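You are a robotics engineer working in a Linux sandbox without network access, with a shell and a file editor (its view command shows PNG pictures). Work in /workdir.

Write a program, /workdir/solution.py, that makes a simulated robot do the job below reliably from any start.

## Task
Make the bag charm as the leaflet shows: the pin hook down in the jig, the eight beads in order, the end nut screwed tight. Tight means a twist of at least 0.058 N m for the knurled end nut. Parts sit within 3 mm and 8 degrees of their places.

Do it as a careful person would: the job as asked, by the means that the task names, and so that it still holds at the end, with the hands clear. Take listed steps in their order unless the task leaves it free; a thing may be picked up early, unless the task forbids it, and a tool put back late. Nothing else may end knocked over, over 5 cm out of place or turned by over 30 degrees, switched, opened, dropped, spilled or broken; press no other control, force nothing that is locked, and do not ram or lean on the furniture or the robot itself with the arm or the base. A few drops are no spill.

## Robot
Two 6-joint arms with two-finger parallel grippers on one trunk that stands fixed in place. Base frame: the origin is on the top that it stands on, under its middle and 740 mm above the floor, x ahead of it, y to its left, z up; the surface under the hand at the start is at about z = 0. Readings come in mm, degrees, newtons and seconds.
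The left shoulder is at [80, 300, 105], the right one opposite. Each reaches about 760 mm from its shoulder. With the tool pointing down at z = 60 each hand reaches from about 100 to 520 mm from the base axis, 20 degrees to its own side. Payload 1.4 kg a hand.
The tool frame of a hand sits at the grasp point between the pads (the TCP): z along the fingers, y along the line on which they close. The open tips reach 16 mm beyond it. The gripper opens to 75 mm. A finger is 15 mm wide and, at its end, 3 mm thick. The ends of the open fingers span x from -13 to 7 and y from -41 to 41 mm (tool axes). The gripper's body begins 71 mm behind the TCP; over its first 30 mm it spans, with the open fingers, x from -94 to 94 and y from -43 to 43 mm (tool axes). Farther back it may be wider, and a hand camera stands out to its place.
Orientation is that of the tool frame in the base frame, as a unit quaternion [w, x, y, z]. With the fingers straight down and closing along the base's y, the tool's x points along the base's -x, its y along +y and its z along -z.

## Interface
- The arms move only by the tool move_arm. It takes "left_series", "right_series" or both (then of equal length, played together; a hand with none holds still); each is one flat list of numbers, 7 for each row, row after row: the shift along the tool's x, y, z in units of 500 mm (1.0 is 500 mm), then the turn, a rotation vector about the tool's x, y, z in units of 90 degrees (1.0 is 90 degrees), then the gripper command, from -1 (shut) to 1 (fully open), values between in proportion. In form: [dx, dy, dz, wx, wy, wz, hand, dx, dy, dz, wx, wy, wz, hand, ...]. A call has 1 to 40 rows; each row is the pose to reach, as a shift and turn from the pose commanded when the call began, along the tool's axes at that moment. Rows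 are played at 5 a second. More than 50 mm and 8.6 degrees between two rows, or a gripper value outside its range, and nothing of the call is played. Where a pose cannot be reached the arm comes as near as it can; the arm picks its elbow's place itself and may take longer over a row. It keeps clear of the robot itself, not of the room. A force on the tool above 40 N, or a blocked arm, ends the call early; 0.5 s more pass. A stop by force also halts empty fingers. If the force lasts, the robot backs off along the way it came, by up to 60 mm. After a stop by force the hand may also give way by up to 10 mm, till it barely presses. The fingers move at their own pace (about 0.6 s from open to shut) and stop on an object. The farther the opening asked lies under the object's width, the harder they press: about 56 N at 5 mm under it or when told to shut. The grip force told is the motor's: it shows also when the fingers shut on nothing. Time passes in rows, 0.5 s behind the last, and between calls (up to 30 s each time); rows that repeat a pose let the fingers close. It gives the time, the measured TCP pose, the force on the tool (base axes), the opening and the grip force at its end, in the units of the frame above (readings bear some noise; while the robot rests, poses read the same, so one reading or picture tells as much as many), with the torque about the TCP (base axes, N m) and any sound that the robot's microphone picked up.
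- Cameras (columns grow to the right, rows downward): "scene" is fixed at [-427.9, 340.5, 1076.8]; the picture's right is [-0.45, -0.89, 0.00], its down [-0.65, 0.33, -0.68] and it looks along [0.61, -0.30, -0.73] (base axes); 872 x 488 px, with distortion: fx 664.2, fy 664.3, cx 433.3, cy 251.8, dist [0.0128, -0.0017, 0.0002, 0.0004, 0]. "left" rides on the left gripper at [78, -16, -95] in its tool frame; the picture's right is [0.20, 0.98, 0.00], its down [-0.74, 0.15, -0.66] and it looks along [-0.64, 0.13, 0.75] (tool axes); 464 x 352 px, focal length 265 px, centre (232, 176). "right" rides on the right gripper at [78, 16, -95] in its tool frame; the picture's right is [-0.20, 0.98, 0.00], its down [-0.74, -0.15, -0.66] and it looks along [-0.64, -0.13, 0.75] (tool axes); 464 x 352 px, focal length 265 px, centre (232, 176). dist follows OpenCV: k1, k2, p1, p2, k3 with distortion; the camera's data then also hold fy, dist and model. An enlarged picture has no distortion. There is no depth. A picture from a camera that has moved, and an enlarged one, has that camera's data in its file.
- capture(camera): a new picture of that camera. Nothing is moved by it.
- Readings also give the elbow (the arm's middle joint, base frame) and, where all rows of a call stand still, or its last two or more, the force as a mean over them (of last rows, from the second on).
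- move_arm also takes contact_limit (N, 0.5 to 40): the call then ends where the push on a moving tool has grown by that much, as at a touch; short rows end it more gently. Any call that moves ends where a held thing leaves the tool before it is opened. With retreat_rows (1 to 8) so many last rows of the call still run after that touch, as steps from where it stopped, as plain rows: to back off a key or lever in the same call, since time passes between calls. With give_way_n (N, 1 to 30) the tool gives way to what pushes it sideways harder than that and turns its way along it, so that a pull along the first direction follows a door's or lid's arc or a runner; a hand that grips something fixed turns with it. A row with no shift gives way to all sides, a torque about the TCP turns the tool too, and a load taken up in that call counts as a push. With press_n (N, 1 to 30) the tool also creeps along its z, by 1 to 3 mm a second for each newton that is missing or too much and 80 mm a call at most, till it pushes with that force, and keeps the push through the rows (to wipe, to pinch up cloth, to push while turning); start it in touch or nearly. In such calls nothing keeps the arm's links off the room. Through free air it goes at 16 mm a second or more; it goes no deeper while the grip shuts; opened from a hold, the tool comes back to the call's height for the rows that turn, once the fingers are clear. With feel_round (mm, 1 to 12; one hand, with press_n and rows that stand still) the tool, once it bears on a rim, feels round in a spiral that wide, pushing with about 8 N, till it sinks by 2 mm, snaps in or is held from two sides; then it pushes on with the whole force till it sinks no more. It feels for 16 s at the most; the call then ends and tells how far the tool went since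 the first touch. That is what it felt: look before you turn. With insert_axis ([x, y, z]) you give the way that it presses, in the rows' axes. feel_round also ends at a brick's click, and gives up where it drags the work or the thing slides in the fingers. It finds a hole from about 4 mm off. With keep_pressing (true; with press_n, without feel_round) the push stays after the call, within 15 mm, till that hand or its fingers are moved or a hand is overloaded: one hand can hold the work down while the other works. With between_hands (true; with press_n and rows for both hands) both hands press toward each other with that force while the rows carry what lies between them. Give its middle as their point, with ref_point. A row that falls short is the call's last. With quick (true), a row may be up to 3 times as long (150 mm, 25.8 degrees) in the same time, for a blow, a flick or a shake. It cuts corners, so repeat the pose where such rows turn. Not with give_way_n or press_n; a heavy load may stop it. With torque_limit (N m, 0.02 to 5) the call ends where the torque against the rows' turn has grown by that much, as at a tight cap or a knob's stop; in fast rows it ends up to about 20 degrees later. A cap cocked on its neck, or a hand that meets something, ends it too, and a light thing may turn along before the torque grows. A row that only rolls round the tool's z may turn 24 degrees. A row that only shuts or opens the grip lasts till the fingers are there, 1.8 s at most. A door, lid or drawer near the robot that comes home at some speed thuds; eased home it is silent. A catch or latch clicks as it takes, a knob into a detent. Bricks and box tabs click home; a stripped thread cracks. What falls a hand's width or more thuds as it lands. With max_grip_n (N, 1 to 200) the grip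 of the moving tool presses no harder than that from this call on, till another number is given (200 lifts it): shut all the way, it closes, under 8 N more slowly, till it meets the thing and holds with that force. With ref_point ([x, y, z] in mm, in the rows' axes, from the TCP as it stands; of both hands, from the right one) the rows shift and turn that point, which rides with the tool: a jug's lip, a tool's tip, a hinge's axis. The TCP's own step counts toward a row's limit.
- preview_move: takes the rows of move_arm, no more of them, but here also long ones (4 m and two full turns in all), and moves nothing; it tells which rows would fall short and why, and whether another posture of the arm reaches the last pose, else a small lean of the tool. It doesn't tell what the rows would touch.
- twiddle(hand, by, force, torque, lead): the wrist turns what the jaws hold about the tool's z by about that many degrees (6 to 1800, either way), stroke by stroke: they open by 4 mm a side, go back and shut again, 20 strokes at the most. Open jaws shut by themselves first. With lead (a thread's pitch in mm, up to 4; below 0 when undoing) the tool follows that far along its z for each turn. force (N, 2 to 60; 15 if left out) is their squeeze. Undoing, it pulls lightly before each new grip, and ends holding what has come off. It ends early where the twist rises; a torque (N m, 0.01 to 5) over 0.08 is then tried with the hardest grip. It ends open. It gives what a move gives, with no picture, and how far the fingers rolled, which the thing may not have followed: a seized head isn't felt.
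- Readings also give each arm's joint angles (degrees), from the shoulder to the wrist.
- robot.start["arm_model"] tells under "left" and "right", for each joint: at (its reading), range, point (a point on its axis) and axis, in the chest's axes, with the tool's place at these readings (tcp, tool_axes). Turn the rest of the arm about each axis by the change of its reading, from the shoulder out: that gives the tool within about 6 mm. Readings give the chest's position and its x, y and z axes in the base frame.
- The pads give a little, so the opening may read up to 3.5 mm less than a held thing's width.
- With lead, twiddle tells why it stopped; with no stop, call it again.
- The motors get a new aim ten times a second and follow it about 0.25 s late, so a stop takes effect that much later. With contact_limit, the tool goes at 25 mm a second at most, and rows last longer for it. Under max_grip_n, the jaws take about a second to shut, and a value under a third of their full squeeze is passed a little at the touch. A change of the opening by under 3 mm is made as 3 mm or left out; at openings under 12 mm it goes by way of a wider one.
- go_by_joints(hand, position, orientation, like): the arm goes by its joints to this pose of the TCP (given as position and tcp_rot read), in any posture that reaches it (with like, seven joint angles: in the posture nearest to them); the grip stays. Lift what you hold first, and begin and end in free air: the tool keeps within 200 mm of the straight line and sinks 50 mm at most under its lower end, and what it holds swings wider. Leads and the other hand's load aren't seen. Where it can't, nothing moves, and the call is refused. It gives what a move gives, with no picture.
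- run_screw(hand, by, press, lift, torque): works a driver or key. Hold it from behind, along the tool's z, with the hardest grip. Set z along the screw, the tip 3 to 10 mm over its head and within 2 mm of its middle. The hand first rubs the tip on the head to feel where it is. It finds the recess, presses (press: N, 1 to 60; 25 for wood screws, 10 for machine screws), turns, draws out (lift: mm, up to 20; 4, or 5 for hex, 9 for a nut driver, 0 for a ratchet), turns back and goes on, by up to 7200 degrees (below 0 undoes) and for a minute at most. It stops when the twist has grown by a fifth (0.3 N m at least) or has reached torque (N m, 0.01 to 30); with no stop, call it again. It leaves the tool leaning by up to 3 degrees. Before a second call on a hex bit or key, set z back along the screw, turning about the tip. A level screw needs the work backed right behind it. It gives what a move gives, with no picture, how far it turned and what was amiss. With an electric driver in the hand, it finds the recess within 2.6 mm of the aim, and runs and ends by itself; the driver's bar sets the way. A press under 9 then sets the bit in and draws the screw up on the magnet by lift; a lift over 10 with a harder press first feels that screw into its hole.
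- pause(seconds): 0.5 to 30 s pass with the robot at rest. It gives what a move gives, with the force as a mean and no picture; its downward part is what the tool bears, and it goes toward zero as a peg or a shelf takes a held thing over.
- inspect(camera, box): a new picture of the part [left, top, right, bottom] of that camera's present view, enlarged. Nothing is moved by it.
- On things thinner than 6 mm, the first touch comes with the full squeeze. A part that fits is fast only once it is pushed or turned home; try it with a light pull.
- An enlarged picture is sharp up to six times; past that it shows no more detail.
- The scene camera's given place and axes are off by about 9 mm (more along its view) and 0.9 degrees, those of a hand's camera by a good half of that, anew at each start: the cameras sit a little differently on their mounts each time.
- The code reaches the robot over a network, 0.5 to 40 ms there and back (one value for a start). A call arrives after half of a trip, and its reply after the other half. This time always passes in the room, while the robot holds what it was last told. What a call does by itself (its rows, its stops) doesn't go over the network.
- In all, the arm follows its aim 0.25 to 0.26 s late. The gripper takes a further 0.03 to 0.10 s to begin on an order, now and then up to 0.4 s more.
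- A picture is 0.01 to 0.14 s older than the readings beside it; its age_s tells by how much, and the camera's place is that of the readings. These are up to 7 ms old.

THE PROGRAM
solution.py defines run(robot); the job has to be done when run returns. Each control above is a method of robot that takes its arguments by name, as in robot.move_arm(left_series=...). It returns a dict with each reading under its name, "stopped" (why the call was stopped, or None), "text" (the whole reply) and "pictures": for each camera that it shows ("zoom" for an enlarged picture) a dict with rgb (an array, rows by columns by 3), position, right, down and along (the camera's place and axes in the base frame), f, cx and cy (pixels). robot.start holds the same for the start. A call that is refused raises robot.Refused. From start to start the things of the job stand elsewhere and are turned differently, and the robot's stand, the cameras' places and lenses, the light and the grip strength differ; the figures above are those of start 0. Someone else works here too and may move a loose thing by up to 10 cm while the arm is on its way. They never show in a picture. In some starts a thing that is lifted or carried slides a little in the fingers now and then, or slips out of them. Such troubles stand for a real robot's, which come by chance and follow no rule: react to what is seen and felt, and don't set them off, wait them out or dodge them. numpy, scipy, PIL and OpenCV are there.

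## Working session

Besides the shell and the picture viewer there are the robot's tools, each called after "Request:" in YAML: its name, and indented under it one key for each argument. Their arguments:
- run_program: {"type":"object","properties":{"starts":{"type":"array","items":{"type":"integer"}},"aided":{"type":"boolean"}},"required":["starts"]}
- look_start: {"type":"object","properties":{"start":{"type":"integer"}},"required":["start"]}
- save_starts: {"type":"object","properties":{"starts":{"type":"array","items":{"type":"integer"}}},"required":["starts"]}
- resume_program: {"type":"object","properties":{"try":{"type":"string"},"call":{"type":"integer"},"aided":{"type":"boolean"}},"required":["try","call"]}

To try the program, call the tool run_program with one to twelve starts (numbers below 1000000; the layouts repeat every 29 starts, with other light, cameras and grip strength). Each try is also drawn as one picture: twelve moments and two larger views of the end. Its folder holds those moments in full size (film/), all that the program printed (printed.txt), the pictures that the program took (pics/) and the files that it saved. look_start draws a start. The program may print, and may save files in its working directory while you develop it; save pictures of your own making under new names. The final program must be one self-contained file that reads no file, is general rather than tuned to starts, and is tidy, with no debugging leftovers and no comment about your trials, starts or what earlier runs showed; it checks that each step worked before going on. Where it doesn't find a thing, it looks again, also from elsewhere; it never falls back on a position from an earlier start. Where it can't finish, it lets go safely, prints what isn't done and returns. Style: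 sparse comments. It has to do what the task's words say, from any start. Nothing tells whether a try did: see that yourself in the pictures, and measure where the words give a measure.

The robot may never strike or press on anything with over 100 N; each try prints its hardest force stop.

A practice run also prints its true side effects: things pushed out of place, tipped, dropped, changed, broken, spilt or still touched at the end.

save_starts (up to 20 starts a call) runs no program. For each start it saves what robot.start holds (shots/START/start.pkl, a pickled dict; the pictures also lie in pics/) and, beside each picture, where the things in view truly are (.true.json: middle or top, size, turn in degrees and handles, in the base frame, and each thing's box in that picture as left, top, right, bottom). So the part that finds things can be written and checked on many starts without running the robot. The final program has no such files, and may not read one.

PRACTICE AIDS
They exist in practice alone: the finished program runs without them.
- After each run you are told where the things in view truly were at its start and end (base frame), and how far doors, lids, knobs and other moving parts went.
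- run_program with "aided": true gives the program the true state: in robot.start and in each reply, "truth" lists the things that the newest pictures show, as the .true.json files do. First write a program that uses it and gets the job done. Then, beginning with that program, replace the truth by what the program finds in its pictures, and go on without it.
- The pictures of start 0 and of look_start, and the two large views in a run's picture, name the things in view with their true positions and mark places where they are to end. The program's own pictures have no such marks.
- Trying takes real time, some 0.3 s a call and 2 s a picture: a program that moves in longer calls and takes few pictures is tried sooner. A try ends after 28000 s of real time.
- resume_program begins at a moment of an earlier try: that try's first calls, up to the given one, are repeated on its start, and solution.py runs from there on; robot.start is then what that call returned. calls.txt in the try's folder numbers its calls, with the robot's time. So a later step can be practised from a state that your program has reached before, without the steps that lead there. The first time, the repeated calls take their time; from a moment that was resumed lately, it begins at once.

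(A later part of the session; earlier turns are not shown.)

```bash
cd /workdir && cat src/kin.py src/world.py src/arm.py
```

```text
"""Makes the beaded bag charm: pin into the jig, eight beads in order, end nut tight.

Lengths are in mm and angles in radians, unless a name or a call says degrees.
"""
import itertools

import cv2
import numpy as np
from scipy import ndimage
from scipy.optimize import least_squares
from scipy.spatial.transform import Rotation

SIDE = {"left": 1, "right": -1}
DOWN = np.diag([-1.0, 1.0, -1.0])
X, Y, UP = np.eye(3)
DEG = np.pi / 180


class Trouble(Exception):
    """A step did not work."""


# ---------------------------------------------------------------- geometry

def spin(axis, angle):
    angle = np.asarray(angle, float)
    i, j = (axis + 1) % 3, (axis + 2) % 3
    R = np.zeros(angle.shape + (3, 3))
    R[..., axis, axis] = 1
    R[..., i, i] = R[..., j, j] = np.cos(angle)
    R[..., j, i] = np.sin(angle)
    R[..., i, j] = -np.sin(angle)
    return R


def norm(v):
    return np.linalg.norm(v, axis=-1)


def unit(v):
    v = np.asarray(v, float)
    return v / np.maximum(norm(v), 1e-9)[..., None]


def turn(vector):
    return Rotation.from_rotvec(vector).as_matrix()


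def rotvec(R):
    return Rotation.from_matrix(R).as_rotvec()


def wrap(angle, period=2 * np.pi):
    return (angle + period / 2) % period - period / 2


def bearing(v):
    return np.arctan2(v[..., 1], v[..., 0])


def angle_between(a, b):
    return np.arccos(np.clip(np.sum(unit(a) * unit(b), -1), -1, 1))


def axes_along(z):
    """The least turn that brings the vertical to z."""
    axis = np.cross(UP, z)
    return turn((unit(axis) if norm(axis) > 1e-9 else X) * angle_between(UP, z))


def orient(heading, tilt):
    """Tool axes: the closing line level, the fingers leaning ahead by tilt."""
    return spin(2, heading) @ spin(1, -np.asarray(tilt)) @ DOWN


def grid(*ranges):
    return [g.ravel() for g in np.meshgrid(*ranges, indexing="ij")]


# -------------------------------------------------------------- kinematics

UPPER_ARM = np.array([0, 0, 264.0])
FOREARM = np.array([245.0, 0, 60])
WRIST = np.array([0, 0, -74.0])
HAND = np.array([-44, 0, -166.3])


def shoulder(side):
    return np.array([60.0, 300.0 * SIDE[side], 105.0])


def chain(side, q):
    """Shoulder, elbow, wrist, wrist centre and TCP, and the tool's axes."""
    q = np.moveaxis(np.asarray(q, float), -1, 0)
    R = spin(2, q[0])
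    points = [shoulder(side) + R @ (20 * X)]
    for pitch, link in ((q[1], UPPER_ARM), (q[2] - np.pi / 2, FOREARM), (q[3] - np.pi / 2, WRIST)):
        R = R @ spin(1, pitch)
        points.append(points[-1] + R @ link)
    R = R @ spin(0, -q[4]) @ spin(2, -q[5])
    points.append(points[-1] + R @ HAND)
    return np.stack(points, -2), R @ DOWN


def fk(side, q):
    points, R = chain(side, q)
    return points[..., 4, :], R


def ik(side, p, R):
    """Joint angles for a pose, and their least distance from a limit in degrees."""
    R = R @ DOWN
    c = p - R @ HAND - shoulder(side)
    yaw = bearing(c)
    M = spin(2, -yaw) @ R
    pitch = np.arctan2(M[..., 0, 2], M[..., 2, 2])
    x = norm(c[..., :2]) - 20 - WRIST[2] * np.sin(pitch)
    z = c[..., 2] - WRIST[2] * np.cos(pitch)
    upper, fore = norm(UPPER_ARM), norm(FOREARM)
    stretch = (x * x + z * z - upper ** 2 - fore ** 2) / (2 * upper * fore)
    bend = np.arccos(np.clip(stretch, -1, 1))
    lean = np.arctan2(x, z) - np.arctan2(fore * np.sin(bend), upper + fore * np.cos(bend))
    elbow = bend + np.arctan2(FOREARM[2], FOREARM[0])
    q = np.stack([yaw, lean, elbow, pitch + np.pi - lean - elbow,
                  np.arcsin(np.clip(M[..., 1, 2], -1, 1)), -np.arctan2(M[..., 1, 0], M[..., 1, 1])], -1)
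    return q, joint_room(q)


def joint_room(q):
    low, high = np.array([[-148, -88, 28, -88, -88, -118], [148, 118, 175, 88, 88, 118]])
    return np.minimum(q / DEG - low, high - q / DEG).min(-1)


def gravity_load(side, q):
    """Rough torque of the arm's weight about each joint, in N m."""
    points, R = chain(side, q)
    q = np.asarray(q)
    across = spin(2, q[..., 0]) @ Y
    wrist_axis = -spin(2, q[..., 0]) @ spin(1, q[..., 1:4].sum(-1) - np.pi) @ X
    axes = [across, across, across, wrist_axis, R[..., 2]]
    P = np.moveaxis(points, -2, 0)
    masses = [(1.4, (P[0] + P[1]) / 2), (1.0, (P[1] + P[2]) / 2), (0.45, (P[2] + P[3]) / 2),
              (0.4, P[3] + R @ [0, 0, 20]), (0.6, P[3] + R @ [8, 0, 90])]
    load = [sum(m * np.sum(np.cross(c - P[min(j, 3)], -UP) * axes[j], -1) for m, c in masses[j:])
            for j in range(5)]
    return 9.81e-3 * np.stack([0 * load[0]] + load, -1)


# --------------------------------------------------------------- obstacles

LEAFLET_WIDTH, LEAFLET_LENGTH, LEAFLET_LEAN = 420.0, 297.0, 27 * DEG
CAMERA_AT = np.array([78.0, -16.0, -95.0])


def hand_spheres(side, opening):
    """The gripper as rows of x, y, z and radius in the tool's axes."""
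    finger = [(13.2, (-2.5, 3.2), 2.8), (7, (-8, -2, 3.5), 3.2), (-2, (-15, -6, 3), 4),
              (-15, (-22, -10, 2), 6), (-30, (-30, -15, 0), 9), (-48, (-44, -23, -2), 13)]
    rows = [(x, s * (opening / 2 + 0.6 * r + max(0, r - 6) * 0.4), z, r)
            for z, xs, r in finger for x in xs for s in (-1, 1)]
    rows += [(x, y, -82, 22) for x in (-73, -44, -14) for y in (-24, 0, 24)]
    rows += [(-44, 0, -120, 34), (-44, 0, -166, 42), (82, -16 * SIDE[side], -100, 21),
             (50, -10 * SIDE[side], -115, 11), (15, -5 * SIDE[side], -128, 11)]
    return np.array(rows, float)


def arm_spheres(side, q, hand):
    """Centres and radii of spheres that cover the arm; the hand's come first."""
    points, R = chain(side, q)
    centres = [points[..., 4:, :] + hand[:, :3] @ np.swapaxes(R, -1, -2)]
    radii = [hand[:, 3]]
    for link, shares, radius in ((2, (0, 0.5), 44), (1, (0, 0.2, 0.4, 0.6, 0.8), 44), (0, (0.3, 0.55, 0.8), 38)):
        a, b = points[..., link:link + 1, :], points[..., link + 1:link + 2, :]
        centres.append(a + np.array(shares)[:, None] * (b - a))
        radii.append([radius] * len(shares))
    return np.concatenate(centres, -2), np.concatenate(radii)


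def to_box(points, centre, yaw, half):
    d = np.abs((points - centre) @ spin(2, yaw)) - half
    return norm(np.maximum(d, 0)) + np.minimum(d.max(-1), 0)


def to_rod(points, a, b, radius):
    along = np.clip((points - a) @ (b - a) / max((b - a) @ (b - a), 1e-9), 0, 1)
    return norm(points - a - along[..., None] * (b - a)) - radius


def to_leaflet(points, foot, yaw):
    """The leaflet's lower edge runs along its x through foot; it leans back toward its y."""
    x, y, z = np.moveaxis((points - foot) @ spin(2, yaw), -1, 0)
    d = np.stack([z * np.sin(LEAFLET_LEAN) - y * np.cos(LEAFLET_LEAN), np.abs(x) - LEAFLET_WIDTH / 2,
                  z - LEAFLET_LENGTH * np.cos(LEAFLET_LEAN)], -1)
    return norm(np.maximum(d, 0)) + np.minimum(d.max(-1), 0)


def find_path(start, goal, clearance, margin):
    """Joint-space corners of a short way that keeps the margin, except near its ends."""
    ends = clearance(np.array([start, goal])) - 1.0

    def clear(a, b):
        q = np.linspace(a, b, int(np.abs(b - a).sum() / (3 * DEG)) + 2)
        allowed = np.minimum(ends[0] + 150 * np.abs(q - start).max(1), ends[1] + 150 * np.abs(q - goal).max(1))
        return np.all(clearance(q) >= np.minimum(margin, allowed))

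    def raised(q, by):
        return np.clip(q + by * np.array([0, -1.0, 0.2, 0.3, 0, 0]), [-9, -1.2, 0.6, -1.4, -9, -9], [9, 9, 2.9, 1.4, 9, 9])

    ways = [[]]
    for by in np.array([6, 12, 20, 30, 45]) * DEG:
        ways += [[raised((start + goal) / 2, by)], [raised(start, by), raised(goal, by)]]
    rng = np.random.default_rng(0)
    for spread in np.linspace(10, 45, 300) * DEG:
        vias = np.array([start, goal]) + rng.normal(0, spread, (2, 6)) * [0.6, 1, 1, 1, 0.6, 0.6]
        vias = raised(vias, spread)
        if joint_room(vias).min() > 5:
            ways += [list(vias[:1]), list(vias[1:]), list(vias)]
    for vias in ways:
        path = [start] + vias + [goal]
        if all(clear(a, b) for a, b in zip(path, path[1:])):
            return path
    raise Trouble("no clear way for the arm")


# -------------------------------------------------------------------- arms

def picture_axes(picture):
    axes = np.array([picture["right"], picture["down"], picture["along"]], float).T
    return Rotation.from_matrix(axes).as_matrix()


class Arm:
    """One arm with its camera. Poses given and returned are true ones, by the calibration."""

    # joint offsets, sag per N m, camera shift, camera turn
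    SPREAD = np.r_[np.array([1, 1, 1, 2.5, 2.5, 3.5]) * DEG, np.array([0.001, 0.1, 0.2, 0.6, 0.6, 0.6]) * DEG,
                   [5.0] * 3, [0.5 * DEG] * 3]

    def __init__(self, robot, side):
        self.robot, self.side = robot, side
        self.errors = np.zeros(len(self.SPREAD))
        self.reading = robot.start
        self.aim = self.read_pose()
        self.grip = self.opening
        picture = robot.start["pictures"][side]
        p, R = self.aim
        self.mount = R.T @ (picture["position"] - p), R.T @ picture_axes(picture)

    @property
    def opening(self):
        return self.reading[self.side + "_opening"]

    def read_pose(self):
        w, *xyz = self.reading[self.side + "_tcp_rot"]
        return np.array(self.reading[self.side + "_position"]), Rotation.from_quat(xyz + [w]).as_matrix()

    def joint_error(self, q, errors=None):
        errors = self.errors if errors is None else errors
        return errors[:6] + errors[6:12] * gravity_load(self.side, q)

    def true_joints(self, p, R):
        q = ik(self.side, p, R)[0]
        return q + self.joint_error(q)

    @property
    def joints(self):
        return self.true_joints(*self.read_pose())

    @property
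    def pose(self):
        return fk(self.side, self.joints)

    @property
    def aimed_pose(self):
        return fk(self.side, self.true_joints(*self.aim))

    def reach(self, p, R):
        """True joint angles for a pose, and the room that the motors have left there."""
        q = ik(self.side, p, R)[0]
        return q, np.minimum(joint_room(q - self.errors[:6]), joint_room(q) + 2)

    def camera_in_tool(self, errors=None):
        errors = self.errors if errors is None else errors
        return self.mount[0] + errors[12:15], self.mount[1] @ turn(errors[15:18])

    def camera_pose(self, read_joints, errors=None):
        p, R = fk(self.side, read_joints + self.joint_error(read_joints, errors))
        shift, axes = self.camera_in_tool(errors)
        return p + R @ shift, R @ axes

    def picture_joints(self, picture):
        R = picture_axes(picture) @ self.mount[1].T
        return ik(self.side, picture["position"] - R @ self.mount[0], R)[0]

    def play(self, joints, grips=None, **options):
        """Plays true joint angles as rows; gives why the call stopped, or None."""
        points, axes = fk(self.side, joints - self.joint_error(joints))
        grips = np.broadcast_to(self.grip if grips is None else grips, len(joints))
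        for first in range(0, len(joints), 40):
            part = slice(first, first + 40)
            p, R = self.aim
            rows = np.c_[(points[part] - p) @ R / 500, rotvec(R.T @ axes[part]) / (np.pi / 2),
                         np.clip(grips[part] / 37.5 - 1, -1, 1)]
            self.reading = self.robot.move_arm(**{self.side + "_series": rows.ravel().tolist()}, **options)
            self.aim, self.grip = (points[part][-1], axes[part][-1]), grips[part][-1]
            p, R = self.read_pose()
            strayed = norm(p - self.aim[0]) > 8 or norm(rotvec(R.T @ self.aim[1])) > 3 * DEG
            if self.reading["stopped"] or strayed:
                self.aim = p, R
                return self.reading["stopped"] or "the arm fell short"
        return None

    def pace(self, joints, step):
        """Rows along a finely sampled way: even steps, eased at both ends."""
        points, axes = fk(self.side, joints)
        turns = norm(rotvec(np.swapaxes(axes[:-1], 1, 2) @ axes[1:]))
        cost = np.maximum(norm(np.diff(points, axis=0)) / step, turns / min(7.5 * DEG, step * 0.5 * DEG))
        cost = np.r_[0, np.cumsum(cost + 1e-9)]
        count = int(np.ceil(cost[-1])) + 1
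        speed = np.ones(count)
        speed[[0, -1]] = 0.5
        at = np.cumsum(speed) / speed.sum() * cost[-1]
        return np.stack([np.interp(at, cost, j) for j in joints.T], 1)

    def follow(self, corners, step=36.0, grip=None):
        corners = [self.true_joints(*self.aim)] + list(corners)
        fine = np.concatenate([np.linspace(a, b, 40) for a, b in zip(corners, corners[1:])])
        return self.play(self.pace(fine, step), grip)

    def line(self, p, R=None, step=12.0, grip=None, **options):
        """Moves the aim straight to a pose."""
        p0, R0 = self.aimed_pose
        share = np.linspace(0, 1, 30)[:, None]
        swing = np.zeros(3) if R is None else rotvec(R0.T @ R)
        joints, room = self.reach(p0 + share * (p - p0), R0 @ turn(share * swing))
        if room.min() < min(0, room[0] - 0.5):
            raise Trouble("a pose is out of reach")
        return self.play(self.pace(joints, step), grip, **options)

    def shift(self, by, swing=(0, 0, 0), **options):
        p, R = self.aimed_pose
        return self.line(p + by, turn(swing) @ R, **options)

    def set_grip(self, opening, **options):
        return self.play(np.array([self.true_joints(*self.aim)] * 2), opening, **options)
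```

```bash
cd /workdir && cat src/vision.py src/shapes.py
```

```text
# ---------------------------------------------------------------- pictures

# log(red / green) and log(blue / green), less those of the table top
TINTS = {"table": (0, 0), "grey": (-0.29, 0.26), "wood": (-0.12, -0.17), "gold": (-0.05, -0.5),
         "orange": (0.41, -0.33), "teal": (-1.1, 0.31), "purple": (0.14, 0.97), "pink": (0.1, 0.41),
         "green": (-0.79, -0.2)}


def log_colours(rgb):
    """Brightness and two colour ratios, as logarithms."""
    r, g, b = np.moveaxis(np.log(np.asarray(rgb, np.float32) + 4), -1, 0)
    return np.stack([(r + g + b) / 3, r - g, b - g], -1)


def table_colour(rgb):
    colours = log_colours(cv2.blur(rgb, (3, 3))[::2, ::2]).reshape(-1, 3)
    middle = np.array([4.55, 0.37, -0.35])
    for spread in (0.2, 0.12, 0.08):
        near = (norm(colours[:, 1:] - middle[1:]) < spread) & (colours[:, 0] > 3.8)
        if near.mean() < 0.04:
            return None
        middle = np.median(colours[near], 0)
    return middle


def sample(image, uv):
    """Values at picture positions, where pixel centres lie at halves."""
    at = (np.reshape(uv, (-1, 2)) - 0.5).astype(np.float32)
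    rows = -(-len(at) // 1000)
    padded = np.resize(at, (rows, 1000, 2))
    values = cv2.remap(image, padded, None, cv2.INTER_LINEAR, borderMode=cv2.BORDER_REPLICATE)
    return values.reshape(rows * 1000, -1)[:len(at)].reshape(np.shape(uv)[:-1] + image.shape[2:])


class FixedCamera:
    SPREAD = np.r_[[9.0] * 3, [0.8 * DEG] * 3]
    side = "scene"

    def __init__(self, picture):
        self.errors = np.zeros(6)
        self.given = np.array(picture["position"]), picture_axes(picture)

    def picture_joints(self, picture):
        return np.zeros(6)

    def camera_pose(self, joints, errors=None):
        errors = self.errors if errors is None else errors
        batch = np.shape(joints)[:-1]
        return (np.broadcast_to(self.given[0] + errors[:3], batch + (3,)),
                np.broadcast_to(self.given[1] @ turn(errors[3:]), batch + (3, 3)))


class View:
    """A picture, with the pose of its camera by the present calibration."""

    def __init__(self, camera, picture, table):
        self.camera, self.table = camera, table
        self.rgb = np.ascontiguousarray(picture["rgb"])
        self.f, self.centre = picture["f"], np.array([picture["cx"], picture["cy"]])
        self.size = np.array(self.rgb.shape[1::-1])
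        self.joints = camera.picture_joints(picture)
        self.hands, self.fields = [], {}
        self.update()

    def update(self):
        self.eye, self.axes = self.camera.camera_pose(self.joints)
        self.arms = [(arm.side, q + arm.joint_error(q), opening) for arm, q, opening in self.hands]
        self.tools = [(fk(side, q), opening) for side, q, opening in self.arms]

    def covered(self, points):
        hidden = np.zeros(len(points), bool)
        for pose, opening in self.tools:
            if norm(pose[0] - points[0]) < norm(self.eye - points[0]) + 50:
                hidden |= behind_fingers(self.eye, points, pose, opening)
        return hidden

    def colours(self, blur=0.7):
        return log_colours(cv2.GaussianBlur(self.rgb.astype(np.float32), (0, 0), blur)) - self.table.astype(np.float32)

    def depth(self, points):
        return (points - self.eye) @ self.axes[:, 2]

    def project(self, points):
        v = (points - self.eye) @ self.axes
        return v[..., :2] / np.maximum(v[..., 2:], 1.0) * self.f + self.centre

    def inside(self, uv, border=0):
        return np.all((uv > border) & (uv < self.size - border), -1)

    def ray(self, uv):
        v = (np.asarray(uv) - self.centre) / self.f
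        return unit(v @ self.axes[:, :2].T + self.axes[:, 2])

    def on_level(self, uv, z):
        ray = self.ray(uv)
        return self.eye + ray * ((z - self.eye[2]) / np.minimum(ray[..., 2], -1e-3))[..., None]


def is_tint(colours, name, within):
    return norm(colours[..., 1:] - np.array(TINTS[name], np.float32)) < within


def find_leaflet(views, around=None):
    """Place and yaw of the leaflet's lower edge: printed paper with table before and beside it."""
    slope = np.array([0, np.sin(LEAFLET_LEAN), np.cos(LEAFLET_LEAN)])
    half = LEAFLET_WIDTH / 2
    x, up = grid(np.linspace(8 - half, half - 8, 11), [6, 40, 90, 150, 210, 260, 290])
    sheet = x[:, None] * X + up[:, None] * slope
    edge = np.array([x * X - 9 * Y for x in np.linspace(5 - half, half - 5, 24)])
    sides = np.array([s * (half + 9) * X + up * slope for s in (-1, 1) for up in np.linspace(0, 150, 10)])
    maps = []
    for view in views:
        colours = view.colours()
        table = is_tint(colours, "table", 0.15) & (colours[..., 0] > -0.7)
        paper = is_tint(colours, "grey", 0.16) & (colours[..., 0] > 0.35)
        ink = cv2.morphologyEx(colours[..., 0], cv2.MORPH_BLACKHAT, np.ones((9, 9))) > 0.25
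        printed = np.minimum(cv2.blur((ink * cv2.blur(paper * 1.0, (9, 9))).astype(np.float32), (31, 31)) * 40, 1)
        maps.append(((paper * (0.3 + printed) - 1.5 * table).astype(np.float32),
                     (table - 0.7 * paper).astype(np.float32)))

    def scores(x, y, yaw):
        feet, axes = np.stack([x, y, 0 * x], -1)[:, None], np.swapaxes(spin(2, yaw), 1, 2)
        total = 0
        for view, (inner, outer) in zip(views, maps):
            for points, image, weight in ((sheet, inner, 2.0), (edge, outer, 1.0), (sides, outer, 0.7)):
                uv = view.project(feet + points @ axes)
                total = total + weight * (sample(image, uv) * view.inside(uv)).mean(1)
        return total

    def best(x, y, yaw, count):
        found = np.concatenate([scores(x[i:i + 4000], y[i:i + 4000], yaw[i:i + 4000]) for i in range(0, len(x), 4000)])
        return [(found[i], x[i], y[i], yaw[i]) for i in np.argsort(-found)[:count]]

    def polish(guess):
        for step in (8, 4, 2):
            dx, dy, dyaw = grid(*[np.arange(-2, 3) * step] * 3)
            guess = best(guess[1] + dx, guess[2] + dy, guess[3] + dyaw / half, 1)[0]
        return guess

    if around is None:
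        x, y, yaw = grid(np.arange(100, 750, 20.0), np.arange(-500, 520, 20.0), np.arange(-200, 25, 7.5) * DEG)
        facing = np.abs(wrap(np.arctan2(y, x - 200) - yaw - np.pi / 2)) < 70 * DEG
        guesses = best(x[facing], y[facing], yaw[facing], 12)
    else:
        dx, dy, dyaw = grid(*[np.arange(-3, 4) * 10.0] * 3)
        guesses = best(around[0][0] + dx, around[0][1] + dy, around[1] + dyaw / half, 3)
    score, x, y, yaw = max(map(polish, guesses))
    return (np.array([x, y, 0.0]), yaw), score


def paint_spheres(view, centres, radii):
    """Marks the pixels that these spheres cover."""
    mask = np.zeros(view.rgb.shape[:2], np.uint8)
    for centre, radius, depth in zip(centres, radii, view.depth(centres)):
        if depth > radius + 25:
            ball = centre + radius * unit(np.array(list(itertools.product((-1, 0, 1), repeat=3))))
            cv2.fillConvexPoly(mask, cv2.convexHull(view.project(ball).astype(np.int32)), 1)
    return mask > 0


def paint_hull(view, points):
    mask = np.zeros(view.rgb.shape[:2], np.uint8)
    points = points[view.depth(points) > 20]
    if len(points) > 2:
        cv2.fillConvexPoly(mask, cv2.convexHull(view.project(points).astype(np.int32)), 1)
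    return mask > 0


def leaflet_points(foot, yaw, border=0.0):
    x, up = grid(np.linspace(-1, 1, 9) * (LEAFLET_WIDTH / 2 + border), np.linspace(0, LEAFLET_LENGTH + border, 7))
    return foot + np.c_[x, up * np.sin(LEAFLET_LEAN), up * np.cos(LEAFLET_LEAN)] @ spin(2, yaw).T


# tint, tolerance, least brightness and radius of the beads that stand out by colour
BLOBS = {"teal": ("teal", 0.55, -1.3, 9.5), "purple": ("purple", 0.42, -1.3, 11.0), "orange": ("orange", 0.24, -0.7, 12.8),
         "pink": ("pink", 0.19, -0.2, 10.3), "green": ("green", 0.38, -1.0, 11.0), "white": ("grey", 0.17, 0.25, 10.3),
         "gold": ("gold", 0.23, -0.2, 8.5)}


def colour_blobs(view, hidden):
    """Bead-sized round patches of each bead colour: kind and picture position."""
    colours = view.colours()
    found = []
    for kind, (tint, within, dimmest, radius) in BLOBS.items():
        mask = is_tint(colours, tint, within) & (colours[..., 0] > dimmest)
        for outline in cv2.findContours(mask.astype(np.uint8), cv2.RETR_EXTERNAL, cv2.CHAIN_APPROX_NONE)[0]:
            moments = cv2.moments(cv2.convexHull(outline))
            if moments["m00"] < 12 or cv2.contourArea(outline) < 0.6 * moments["m00"]:
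                continue
            uv = np.array([moments["m10"], moments["m01"]]) / moments["m00"] + 0.5
            place, ray = view.on_level(uv, 10), view.ray(uv)
            expected = radius * view.f / view.depth(place) / np.sqrt(ray @ view.axes[:, 2])
            size = (np.sqrt(moments["m00"] / np.pi) + 0.5) / expected
            spread = np.linalg.eigvalsh([[moments["mu20"], moments["mu11"]], [moments["mu11"], moments["mu02"]]])
            if (ray[2] < -0.3 and 0.62 < size < 1.35 and spread[1] < 3.5 * spread[0]
                    and view.inside(uv, expected) and not hidden[int(uv[1]), int(uv[0])]):
                found.append((kind, uv, size))
    return found


# ------------------------------------------------- shapes and their fitting

def ring(radius, z, count=72):
    a = np.arange(count) * 2 * np.pi / count
    return np.c_[radius * np.cos(a), radius * np.sin(a), np.full(count, z)]


def rectangle(half_x, half_y, z, x=0.0):
    return np.array([(x + s * half_x, t * half_y, z) for s, t in ((-1, -1), (1, -1), (1, 1), (-1, 1))], float)


def trace(corners, gap, closed=True):
    """Evenly spaced points and directions along a line through corners."""
    corners = np.r_[corners, corners[:1]] if closed else np.asarray(corners, float)
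    steps = np.diff(corners, axis=0)
    length = np.r_[0, np.cumsum(norm(steps))]
    count = max(2, int(length[-1] / gap))
    at = (np.arange(count) + 0.5) / count * length[-1]
    i = np.searchsorted(length, at) - 1
    return corners[i] + unit(steps[i]) * (at - length[i])[:, None], unit(steps[i])


def outline(points, eye):
    """The corners of a convex body's outline as seen from the eye."""
    v = (points - eye) @ axes_along(unit(points.mean(0) - eye))
    hull = cv2.convexHull((1e3 * v[:, :2] / v[:, 2:]).astype(np.float32), returnPoints=False)
    return points[hull.ravel()]


class Solid:
    """A convex body with lines on its faces, given as (corners, normal of the face)."""

    def __init__(self, points, lines, gap):
        self.points, self.gap = points, gap
        self.radius = norm(points).max()
        self.lines = [(*trace(corners, gap), np.asarray(normal, float)) for corners, normal in lines]

    def edges(self, eye):
        parts = [trace(outline(self.points, eye), self.gap)]
        for points, directions, normal in self.lines:
            facing = np.sum(unit(eye - points) * normal, -1) > 0.15
            parts.append((points[facing], directions[facing]))
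        return [np.concatenate(part) for part in zip(*parts)]


def turned_part(profile, hole, holes=(-1, 1)):
    """A body of revolution from its upper half's (radius, height) pairs, ending at the flat's rim."""
    flat, top = profile[-1]
    points = np.concatenate([ring(r, s * z) for r, z in profile for s in (-1, 1)])
    lines = [(ring(flat, s * top), s * UP) for s in (-1, 1)] + [(ring(hole, s * top), s * UP) for s in holes]
    return Solid(points, lines, 0.9)


def ball(radius, half_height, hole):
    heights = radius * np.sin(np.linspace(0, np.arcsin(half_height / radius), 12))
    return turned_part([(np.sqrt(radius ** 2 - z * z), z) for z in heights], hole)


def barrel(radius, flat, half_height, hole):
    return turned_part([(radius - (radius - flat) * s * s, s * half_height) for s in np.linspace(0, 1, 8)], hole)


def cube(half, chamfer, hole):
    faces = [spin(0, k * np.pi / 2) for k in range(4)] + [spin(1, s * np.pi / 2) for s in (-1, 1)]
    lines = [(rectangle(half - chamfer, half - chamfer, half) @ R.T, R @ UP) for R in faces]
    points = np.concatenate([corners for corners, _ in lines])
    return Solid(points, lines + [(ring(hole, s * half), s * UP) for s in (-1, 1) for _ in range(3)], 0.9)


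def block(half_x, half_y, height, gap, marks=()):
    top = rectangle(half_x, half_y, height)
    return Solid(np.r_[top, top * [1, 1, 0]], [(corners, UP) for corners in (top, *marks)], gap)


class Kind:
    def __init__(self, name, shape, width, height, count, tint):
        self.name, self.shape, self.count, self.tint = name, shape, count, tint
        self.width, self.height = width, height


HOLE = 3.4
KINDS = {kind.name: kind for kind in (
    Kind("gold", turned_part([(9.5, 3.3), (8.3, 4.5)], HOLE), 19, 9, 2, "gold"),
    Kind("teal", barrel(9, 6.5, 10, HOLE), 18, 20, 2, "teal"),
    Kind("white", ball(10.5, 9, HOLE), 21, 18, 2, "grey"),
    Kind("orange", ball(13, 11.5, HOLE), 26, 23, 1, "orange"),
    Kind("purple", cube(8.5, 1.0, HOLE), 17, 17, 1, "purple"),
    Kind("nut", turned_part([(7.5, 6.7), (6.7, 7.5)], 3.0, holes=(-1,)), 15, 15, 1, "grey"),
    Kind("pink", ball(10.5, 9, HOLE), 21, 18, 1, "pink"),
    Kind("green", cube(8.5, 1.0, HOLE), 17, 17, 1, "green"),
    Kind("black", barrel(9, 6.5, 10, HOLE), 18, 20, 1, "grey"))}
ORDER = ["gold", "teal", "white", "orange", "white", "purple", "teal", "gold"]

BOARD_TOP, JIG_TOP = 10.0, 34.0
BOARD_HALF, JIG_HALF = np.array([85.0, 60.0]), np.array([38.0, 23.0])
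BOARD = block(*BOARD_HALF, BOARD_TOP, 5.0)
JIG = block(*JIG_HALF, JIG_TOP, 1.5, [rectangle(9.6, 3.0, JIG_TOP)])


def behind_fingers(eye, points, pose, opening):
    """Which points the fingers or body of a hand at this pose hide from the eye."""
    p, R = pose
    eye, points = (eye - p) @ R, (points - p) @ R
    hidden = np.zeros(len(points), bool)
    for sign, out in itertools.product((-1, 1), (0.4, 2, 5, 9, 14, 20)):
        share = (sign * (opening / 2 + out) - eye[1]) / (points[:, 1] - eye[1] + 1e-9)
        x, _, z = (eye + share[:, None] * (points - eye)).T
        thick = np.interp(z, [-60, -8, 16], [30, 6, 3])
        hidden |= ((share > 0) & (share < 1) & (z < 17) & (z > -70) & (out < thick)
                   & (x < 7.5 - 0.06 * z) & (x > np.interp(z, [-60, -30, 17], [-70, -41, -5])))
    share = (-62 - eye[2]) / (points[:, 2] - eye[2] + 1e-9)
    x, y, _ = (eye + share[:, None] * (points - eye)).T
    return hidden | ((share > 0) & (share < 1) & (x < 14) & (x > -95) & (np.abs(y) < 50))


def seen_edges(view, shape, pose):
    """World points of a shape's visible edges, their picture positions and normals there."""
    p, R = pose
    points, directions = shape.edges((view.eye - p) @ R)
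    points, directions = p + points @ R.T, directions @ R.T
    uv = view.project(points)
    along = unit(view.project(points + 0.1 * directions) - uv)
    keep = view.inside(uv, 3) & ~view.covered(points)
    return points[keep], uv[keep], along[keep] @ [[0, 1], [-1, 0]], keep.mean()


def edge_field(view, shrink):
    """Edge direction as a doubled-angle vector of up to unit length, at a lower resolution."""
    if shrink not in view.fields:
        image = view.rgb.astype(np.float32)
        if shrink > 1:
            image = cv2.resize(image, None, fx=1 / shrink, fy=1 / shrink, interpolation=cv2.INTER_AREA)
        image = cv2.GaussianBlur(image, (0, 0), 0.8 if shrink > 1 else 1.1)
        light = image.mean(2, keepdims=True) + 30
        dx, dy = (cv2.Sobel(image, -1, *order) / (8 * light) for order in ((1, 0), (0, 1)))
        xx, yy, xy = (dx * dx).sum(2), (dy * dy).sum(2), (dx * dy).sum(2)
        view.fields[shrink] = np.stack([xx - yy, 2 * xy], -1) / (xx + yy + 0.035 ** 2)[..., None]
    return view.fields[shrink]


def doubled(normals):
    return np.c_[normals[:, 0] ** 2 - normals[:, 1] ** 2, 2 * normals[:, 0] * normals[:, 1]]


def match(view, shape, poses, reach, grain=0.5, count=3):
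    """The best of these poses, each slid across the view by up to reach; grain is mm a cell."""
    scale = view.f / view.depth(poses[0][0])
    shrink = max(1, int(round(grain * scale)))
    r = int(np.ceil(reach * scale / shrink))
    field = np.pad(edge_field(view, shrink), ((r, r + 1), (r, r + 1), (0, 0)))
    windows = np.lib.stride_tricks.sliding_window_view(field, (2 * r + 1, 2 * r + 1), (0, 1))
    found = []
    for p, R in poses:
        _, uv, normals, _ = seen_edges(view, shape, (p, R))
        if len(uv) < 12:
            continue
        column, row = (uv / shrink).astype(int).T
        scores = np.einsum("nc,ncij->ij", doubled(normals).astype(np.float32), windows[row, column]) / (len(uv) + 25)
        i, j = np.unravel_index(scores.argmax(), scores.shape)
        ray = view.ray(view.project(p) + shrink * np.array([j - r, i - r]))
        found.append((float(scores[i, j]), (view.eye + ray * norm(p - view.eye), R)))
    return sorted(found, key=lambda f: -f[0])[:count]


def edge_offsets(view, uv, normals, reach):
    """How far along each normal the likeliest edge lies, and how clear it is (0 to 1)."""
    if "smooth" not in view.fields:
        view.fields["smooth"] = cv2.GaussianBlur(view.rgb.astype(np.float32), (0, 0), 0.7)
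    step = max(0.5, reach / 12)
    steps = np.arange(-int(reach / step) - 2, int(reach / step) + 3) * step
    across = normals @ [[0, 1], [-1, 0]]
    at = uv[:, None, None] + steps[:, None, None] * normals[:, None, None] + np.array([[-1.5], [0], [1.5]]) * across[:, None, None]
    profile = sample(view.fields["smooth"], at).mean(2)
    slope = norm(profile[:, 2:] - profile[:, :-2]) / (2 * step) / (profile.mean((1, 2))[:, None] + 30)
    before, middle, after = slope[:, :-2], slope[:, 1:-1], slope[:, 2:]
    clear = middle ** 2 / (middle ** 2 + 0.03 ** 2) * ((middle >= before) & (middle > after))
    pick = (clear * middle ** 0.3 * np.exp(-(steps[2:-2] / reach) ** 2)).argmax(1)
    a, b, c = (v[np.arange(len(uv)), pick] for v in (before, middle, after))
    return steps[2:-2][pick] + step * np.clip(0.5 * (a - c) / (a - 2 * b + c - 1e-9), -0.5, 0.5), clear[np.arange(len(uv)), pick]


class Fit:
    """A shape's pose, fitted to the edges in some views.

    It is held to the prior pose by spread: shifts and turns along and about the given axes.
    """

    def __init__(self, views, shape, pose, spread, axes=np.eye(3), prior=None, reach=1.2):
        self.p, self.R = pose
        prior = pose if prior is None else prior
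        hold = np.kron(np.eye(2), axes.T) / np.asarray(spread, float)[:, None]
        for share in (1, 1, 0.6, 0.4, 0.25, 0.2, 0.2):
            rows, wants = [hold], [-hold @ np.r_[self.p - prior[0], rotvec(self.R @ prior[1].T)]]
            support, self.shown = [], 0.0
            for view in views:
                points, uv, normals, shown = seen_edges(view, shape, self.pose)
                if len(points) < 8:
                    continue
                scale = view.f / view.depth(points)
                span = max(2.0, reach * share * scale.mean())
                offset, clear = edge_offsets(view, uv, normals, span)
                push = normals @ view.axes[:, :2].T - np.sum(normals * (uv - view.centre), 1)[:, None] / view.f * view.axes[:, 2]
                weight = np.sqrt(clear / (1 + (offset / (0.35 * span)) ** 2)) / max(1.0, 0.12 * scale.mean())
                rows.append(np.c_[push, np.cross(points - self.p, push)] * (scale * weight)[:, None])
                wants.append(offset * weight)
                facing = np.sum(sample(edge_field(view, 1), uv + offset[:, None] * normals) * doubled(normals), 1)
                support.append(np.maximum(facing, 0) * np.exp(-(offset / max(1.0, 0.2 * scale.mean())) ** 2))
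                self.shown = max(self.shown, shown)
            rows = np.concatenate(rows)
            self.doubt = np.linalg.inv(rows.T @ rows)
            change = self.doubt @ (rows.T @ np.concatenate(wants))
            self.p, self.R = self.p + change[:3], turn(change[3:]) @ self.R
        support = np.concatenate(support + [np.zeros(10)])
        self.score = support.mean()

    @property
    def pose(self):
        return self.p, self.R


def search(view, shape, poses, reach, spread, axes=np.eye(3), grain=0.5, count=3, others=()):
    """The best fit that grows from the best matches; None if the shape is out of view."""
    fits = [Fit([view, *others], shape, pose, spread, axes, reach=2.4 * grain)
            for _, pose in match(view, shape, poses, reach, grain, count)]
    return max(fits, key=lambda fit: fit.score, default=None)
```

```bash
cd /workdir && cat src/calib.py src/scene.py src/exp3.py tmp/ds.py
```

```text
# ------------------------------------------------------------- calibration

class Mark:
    """A thing at rest that the cameras are calibrated on: x, y, z and yaw."""

    def __init__(self, place, yaw=0.0, level=None, doubt=6.0):
        self.state = np.r_[place, yaw]
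        self.level, self.doubt = place[2] if level is None else level, doubt

    @property
    def pose(self):
        return self.state[:3], spin(2, self.state[3])


class Sighting:
    """The direction, and perhaps the distance, at which a camera saw a point of a mark."""

    def __init__(self, view, mark, uv, blur, point=(0, 0, 0), distance=None):
        self.camera, self.joints, self.mark, self.point = view.camera, view.joints, mark, point
        self.direction = view.ray(uv) @ view.axes
        self.noise = np.hypot(blur / view.f, 0.0006)
        self.distance = distance


def adjust(cameras, sightings, held=()):
    """Fits the cameras' and joints' errors and the marks' places to all sightings.

    held lists (camera, place in the tool's axes) as measured on the fingertips.
    """
    marks = list(dict.fromkeys(s.mark for s in sightings))
    ends = np.cumsum([0] + [len(camera.errors) for camera in cameras])
    spread = np.concatenate([camera.SPREAD for camera in cameras])
    groups = [[s for s in sightings if s.camera is camera] for camera in cameras]
    sightings = sum(groups, [])
    joints = [np.reshape([s.joints for s in group], (-1, 6)) for group in groups]
    index = np.array([marks.index(s.mark) for s in sightings])
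    point, direction, noise = (np.array([getattr(s, name) for s in sightings], float) for name in ("point", "direction", "noise"))
    distance = np.array([s.distance or np.inf for s in sightings])
    first = np.array([mark.state for mark in marks])
    level, doubt = np.array([(mark.level, mark.doubt) for mark in marks]).T
    cache = {}

    def misfits(x):
        errors = np.split(x[:ends[-1]] * spread, ends[1:-1])
        for camera, q, e in zip(cameras, joints, errors):
            if camera not in cache or np.any(cache[camera][0] != e):
                cache[camera] = (e, *camera.camera_pose(q, e))
        eye, axes = (np.concatenate([cache[camera][k] for camera in cameras]) for k in (1, 2))
        states = first + x[ends[-1]:].reshape(-1, 4) * [1, 1, 1, 0.02]
        world = states[index, :3] + np.einsum("nij,nj->ni", spin(2, states[index, 3]), point)
        seen = np.einsum("ni,nij->nj", world - eye, axes)
        off = np.c_[np.cross(unit(seen), direction) / noise[:, None], (norm(seen) / distance - np.isfinite(distance)) / 0.012]
        size = norm(off)[:, None] + 1e-9
        tips = [(camera.camera_in_tool(errors[cameras.index(camera)])[0] - place) / 0.3 for camera, place in held]
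        return np.concatenate([(off * np.sqrt(4 * np.log1p(size ** 2 / 4)) / size).ravel(), x[:ends[-1]],
                               x[ends[-1]:] / 200, (states[:, 2] - level) / doubt, *tips])

    x = np.r_[np.concatenate([camera.errors for camera in cameras]) / spread, np.zeros(first.size)]
    result = least_squares(misfits, x, max_nfev=30, xtol=1e-4, ftol=1e-4)
    for camera, e in zip(cameras, np.split(result.x[:ends[-1]] * spread, ends[1:-1])):
        camera.errors = e
    for mark, state in zip(marks, first + result.x[ends[-1]:].reshape(-1, 4) * [1, 1, 1, 0.02]):
        mark.state = state
    for s, off in zip(sightings, result.fun[:4 * len(sightings)].reshape(-1, 4)):
        s.misfit = off


def clusters(places, radius, count):
    """Index lists of the biggest groups of places that lie within radius of one of them."""
    near = norm(places[:, None, :2] - places[None, :, :2]) < radius
    groups = []
    while near.any() and len(groups) < count:
        members = np.flatnonzero(near[near.sum(1).argmax()])
        groups.append(members)
        near[:, members] = near[members] = False
    return groups


def rest_level(kind, z):
    """The height of a standing part's middle, on the table or on a board, whichever is nearer z."""
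    return kind.height / 2 + BOARD_TOP * (z > kind.height / 2 + BOARD_TOP / 2)


def calibrate_roughly(cameras, blobs):
    """Calibrates on colour blobs (view, kind's name, position); gives the beads as (kind, mark)."""
    beads = []
    for radius, blur, names in ((70, 4.0, ("purple", "orange", "pink", "green")), (28, 1.5, BLOBS), (14, 0.7, BLOBS), (11, 0.5, BLOBS)):
        known, beads, sightings = beads, [], []
        for name in names:
            kind, seen = KINDS[name], [(view, uv) for view, n, uv in blobs if n == name]
            for view, _ in seen:
                view.update()
            places = np.reshape([view.on_level(uv, kind.height / 2 + 5) for view, uv in seen], (-1, 3))
            for members in clusters(places, radius, kind.count):
                mark = Mark(np.median(places[members], 0))
                for other, before in known:
                    if other is kind and radius < 20 and norm(before.state[:2] - mark.state[:2]) < 12:
                        mark.level, mark.doubt = rest_level(kind, before.state[2]), 3.0 if radius > 12 else 1.5
                if len(members) > 1:
                    beads.append((kind, mark))
                    vague = 2.5 if name in ("gold", "white") else 1
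                    sightings += [Sighting(view, mark, uv, vague * blur * view.f / 265) for view, uv in (seen[i] for i in members)]
        if sightings:
            adjust(cameras, sightings)
    return beads


# --------------------------------------------------------------- the bench

class Bench:
    """The cameras, the arms and what is known of the things on the table."""

    def __init__(self, robot):
        self.robot = robot
        self.arms = {side: Arm(robot, side) for side in SIDE}
        self.scene = FixedCamera(robot.start["pictures"]["scene"])
        self.cameras = [self.scene] + list(self.arms.values())
        self.tables = {}
        for camera in self.cameras:
            self.note_table(camera, robot.start["pictures"][camera.side]["rgb"])
        self.leaflet, self.leaflet_doubt = None, 70.0

    def other(self, arm):
        return self.arms["left" if arm.side == "right" else "right"]

    def note_table(self, camera, rgb):
        colour = table_colour(rgb)
        if colour is not None:
            self.tables.setdefault(camera.side, []).append(colour)

    def make_view(self, camera, picture):
        seen = self.tables.get(camera.side) or sum(self.tables.values(), [])
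        view = View(camera, picture, np.median(seen, 0))
        view.hands = [(arm, view.joints if arm is camera else ik(arm.side, *arm.read_pose())[0], arm.opening)
                      for arm in self.arms.values()]
        view.update()
        return view

    def capture(self, camera):
        picture = self.robot.capture(camera=camera.side)["pictures"][camera.side]
        self.note_table(camera, picture["rgb"])
        return self.make_view(camera, picture)

    def zoom(self, camera, uv, factor):
        size = np.array(self.robot.start["pictures"][camera.side]["rgb"].shape[1::-1])
        half = size / (2 * np.clip(factor, 1, 6))
        uv = np.clip(uv, half, size - half)
        box = np.r_[uv - half, uv + half].round(2).tolist()
        return self.make_view(camera, self.robot.inspect(camera=camera.side, box=box)["pictures"]["zoom"])

    def hidden(self, view):
        """The pixels in which the robot or the leaflet may show."""
        mask = paint_hull(view, leaflet_points(*self.leaflet, self.leaflet_doubt / 2))
        for side, q, opening in view.arms:
            mask |= paint_spheres(view, *arm_spheres(side, q, hand_spheres(side, opening)))
        return mask

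    def distance(self, points):
        """From points to the nearest thing that is not an arm."""
        foot, yaw = self.leaflet
        slide = spin(2, yaw) @ X * self.leaflet_doubt
        d = [to_leaflet(points, foot + s * slide, yaw) - self.leaflet_doubt / 4 for s in (-1, 1)]
        d += [to_rod(points, 0 * UP, 40 * UP, 52), to_rod(points, 0 * UP, np.array([-90.0, 0, 700]), 36)]
        d += [to_rod(points, shoulder(side) * [1, 1, 0], shoulder(side), 48) for side in SIDE]
        d += [points[..., 2] - 45]
        return np.min(d, 0)

    def clearance(self, arm, q, opening=None):
        hand = hand_spheres(arm.side, arm.grip if opening is None else opening)
        centres, radii = arm_spheres(arm.side, q, hand)
        other = self.other(arm)
        theirs, their_radii = arm_spheres(other.side, other.joints, hand_spheres(other.side, other.grip))
        big = their_radii > 8
        apart = norm(centres[..., radii > 8, None, :] - theirs[big]) - their_radii[big] - radii[radii > 8, None]
        own = norm(centres[..., :len(hand), None, :] - centres[..., None, -3:, :]) - radii[-3:] - hand[:, 3:]
        room = (self.distance(centres[..., :-3, :]) - radii[:-3]).min(-1)
        return np.minimum(room, np.minimum(apart.min((-1, -2)) - 15, own.min((-1, -2))))

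    def travel(self, arm, q, margin=25.0, **options):
        path = find_path(arm.joints, q, lambda qs: self.clearance(arm, qs), margin)
        return arm.follow(path[1:], **options)

    def polar_pose(self, arm, inward, radius, height, swing, tilt):
        """Joints for a pose given about the shoulder (degrees), drawn in until it is clear; or None."""
        direction = -SIDE[arm.side] * inward * DEG
        radii = np.arange(radius, 130, -20.0)
        points = shoulder(arm.side) * [1, 1, 0] + radii[:, None] * (spin(2, direction) @ X) + height * UP
        q, room = arm.reach(points, orient(direction - SIDE[arm.side] * swing * DEG, tilt * DEG))
        good = np.flatnonzero((room > 4) & (self.clearance(arm, q) > 25))
        return q[good[0]] if len(good) else None

    def park(self, arm, directions=(-60, -80, -30, 0, 30, 60)):
        for inward in directions:
            q = self.polar_pose(arm, inward, 190, 190, 0, 15)
            if q is not None:
                return self.travel(arm, q)


SURVEY = [(-25, 200, 190, 0, 12), (15, 200, 190, 0, 12), (55, 200, 190, 0, 12), (95, 200, 190, 10, 15),
          (85, 300, 160, -55, 15), (65, 340, 180, 45, 22), (50, 400, 200, -10, 28), (25, 300, 130, 55, 25),
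          (5, 380, 170, -10, 20), (-5, 330, 130, 75, 10)]


import pickle, time
def run(robot):
    b=Bench(robot); log=[]; out=open('out.txt','w')
    def keep(tag,v,**k):
        log.append(dict(tag=tag,side=v.camera.side,png=cv2.imencode('.png',v.rgb)[1],f=v.f,centre=v.centre,joints=v.joints,table=v.table,arms=v.arms,**k)); return v
    b.leaflet,_=find_leaflet([b.make_view(b.scene,robot.start['pictures']['scene'])])
    for arm in b.arms.values(): print('park',b.park(arm),file=out)
    keep('scene',b.zoom(b.scene,(436,244),1))
    for u,v in itertools.product((145,436,727),(81,244,407)): keep('tile',b.zoom(b.scene,(u,v),2.7))
    truth={}
    for arm in b.arms.values():
        for i,spec in enumerate(SURVEY):
            q=b.polar_pose(arm,*spec)
            if q is None: print(arm.side,spec,'none',file=out); continue
            t=time.time()
            why=b.travel(arm,q)
            v=keep('survey',b.capture(arm),n=i,aim=q)
            blobs=colour_blobs(v,b.hidden(v))
            for kind,uv,size in blobs:
                if kind in ('gold',) and i%3: continue
                if norm(v.on_level(uv,10)-v.eye)<480: keep('blob',b.zoom(arm,uv,6),kind=kind,n=i)
            print(arm.side,spec,why,len(blobs),round(time.time()-t,1),file=out)
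            if i==2:
                for o in (75,40,0):
                    arm.set_grip(o)
                    for s in ((-1,1) if o else (0,)):
                        p,R=arm.pose; keep('finger',b.zoom(arm,v.project(p+R@[3,s*o/2,10]),4),opening=arm.opening,s=s)
                arm.set_grip(75)
        if arm.side=='right':
            q=b.polar_pose(arm,50,380,190,0,30); b.travel(arm,q); p0=arm.read_pose()[0]; a0=arm.aim[0]
            for ax in np.eye(3):
                for st in (.5,.5,.5,1,1,-.5,-.5,-1,-2,2,-1):
                    arm.shift(ax*st); print('step',ax*st,(arm.read_pose()[0]-p0).round(1),(arm.aim[0]-a0).round(1),file=out)
        b.park(arm)
    pickle.dump(dict(log=log,start=robot.start),open('log.pkl','wb'))
import sys,pickle,json,time,types,glob;sys.path.insert(0,'/workdir');sys.path.insert(0,'/workdir/tmp')
from tile import tile
from lib import *
import lib
np.set_printoptions(precision=2,suppress=True,linewidth=200)
RUNS={int(r.split('start')[1]):r for r in glob.glob('/workdir/runs/00[78]_start*')}
NAME={'gold':'gold','teal':'teal','white':'white','large':'orange','purple':'purple','knurled':'nut','pink':'pink','green':'green','black':'black'}
def truth(s):
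    T=json.load(open(f'/workdir/shots/{s%29}/pics/000_scene.true.json'))['things']
    return [(NAME[t['name'].split()[0]],np.array(t['centre']),t['tilt'],t['yaw']) for t in T if t['name'].split()[0] in NAME]
def load(s):
    D=pickle.load(open(RUNS[s]+'/log.pkl','rb'))
    b=Bench(types.SimpleNamespace(start=D['start'])); cams={c.side:c for c in b.cameras}; V=[]
    for e in D['log']:
        if e['tag']=='survey': b.note_table(cams[e['side']],cv2.imdecode(e['png'],1))
    for e in D['log']:
        v=View.__new__(View); v.camera=cams[e['side']]; v.table=np.median(b.tables[e['side']],0); v.rgb=cv2.imdecode(e['png'],1); v.f=e['f']; v.centre=e['centre']; v.size=np.array(v.rgb.shape[1::-1]); v.joints=e['joints']; v.fields={}
        v.hands=[]
        for arm,(c,r) in zip(b.arms.values(),e['arms']):
            op=e.get('opening',75); H=hand_spheres(arm.side,op)[:,:3]; C=c[:len(H)]
            R=Rotation.align_vectors(C-C.mean(0),H-H.mean(0))[0].as_matrix(); p=C.mean(0)-R@H.mean(0)
            v.hands.append((arm,v.joints if arm is v.camera else ik(arm.side,p,R)[0],op))
        v.update(); v.e=e; v.tag=e['tag']; V.append(v)
    b.leaflet,_=find_leaflet([V[0]]); b.leaflet_doubt=30
    return b,V
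def draw(v,shape,pose,im=None,col=(0,255,0),k=1):
    if im is None: im=cv2.resize(v.rgb[...,::-1],None,fx=k,fy=k,interpolation=cv2.INTER_CUBIC)
    for u in seen_edges(v,shape,pose)[1]*k: im[int(u[1]):int(u[1])+1+(k>1),int(u[0]):int(u[0])+1+(k>1)]=col
    return im
def crop(im,uv,r,w=200):
    return cv2.resize(cv2.getRectSubPix(im,(int(2*r),int(2*r)),(float(uv[0]),float(uv[1]))),(w,w),interpolation=cv2.INTER_CUBIC)
```

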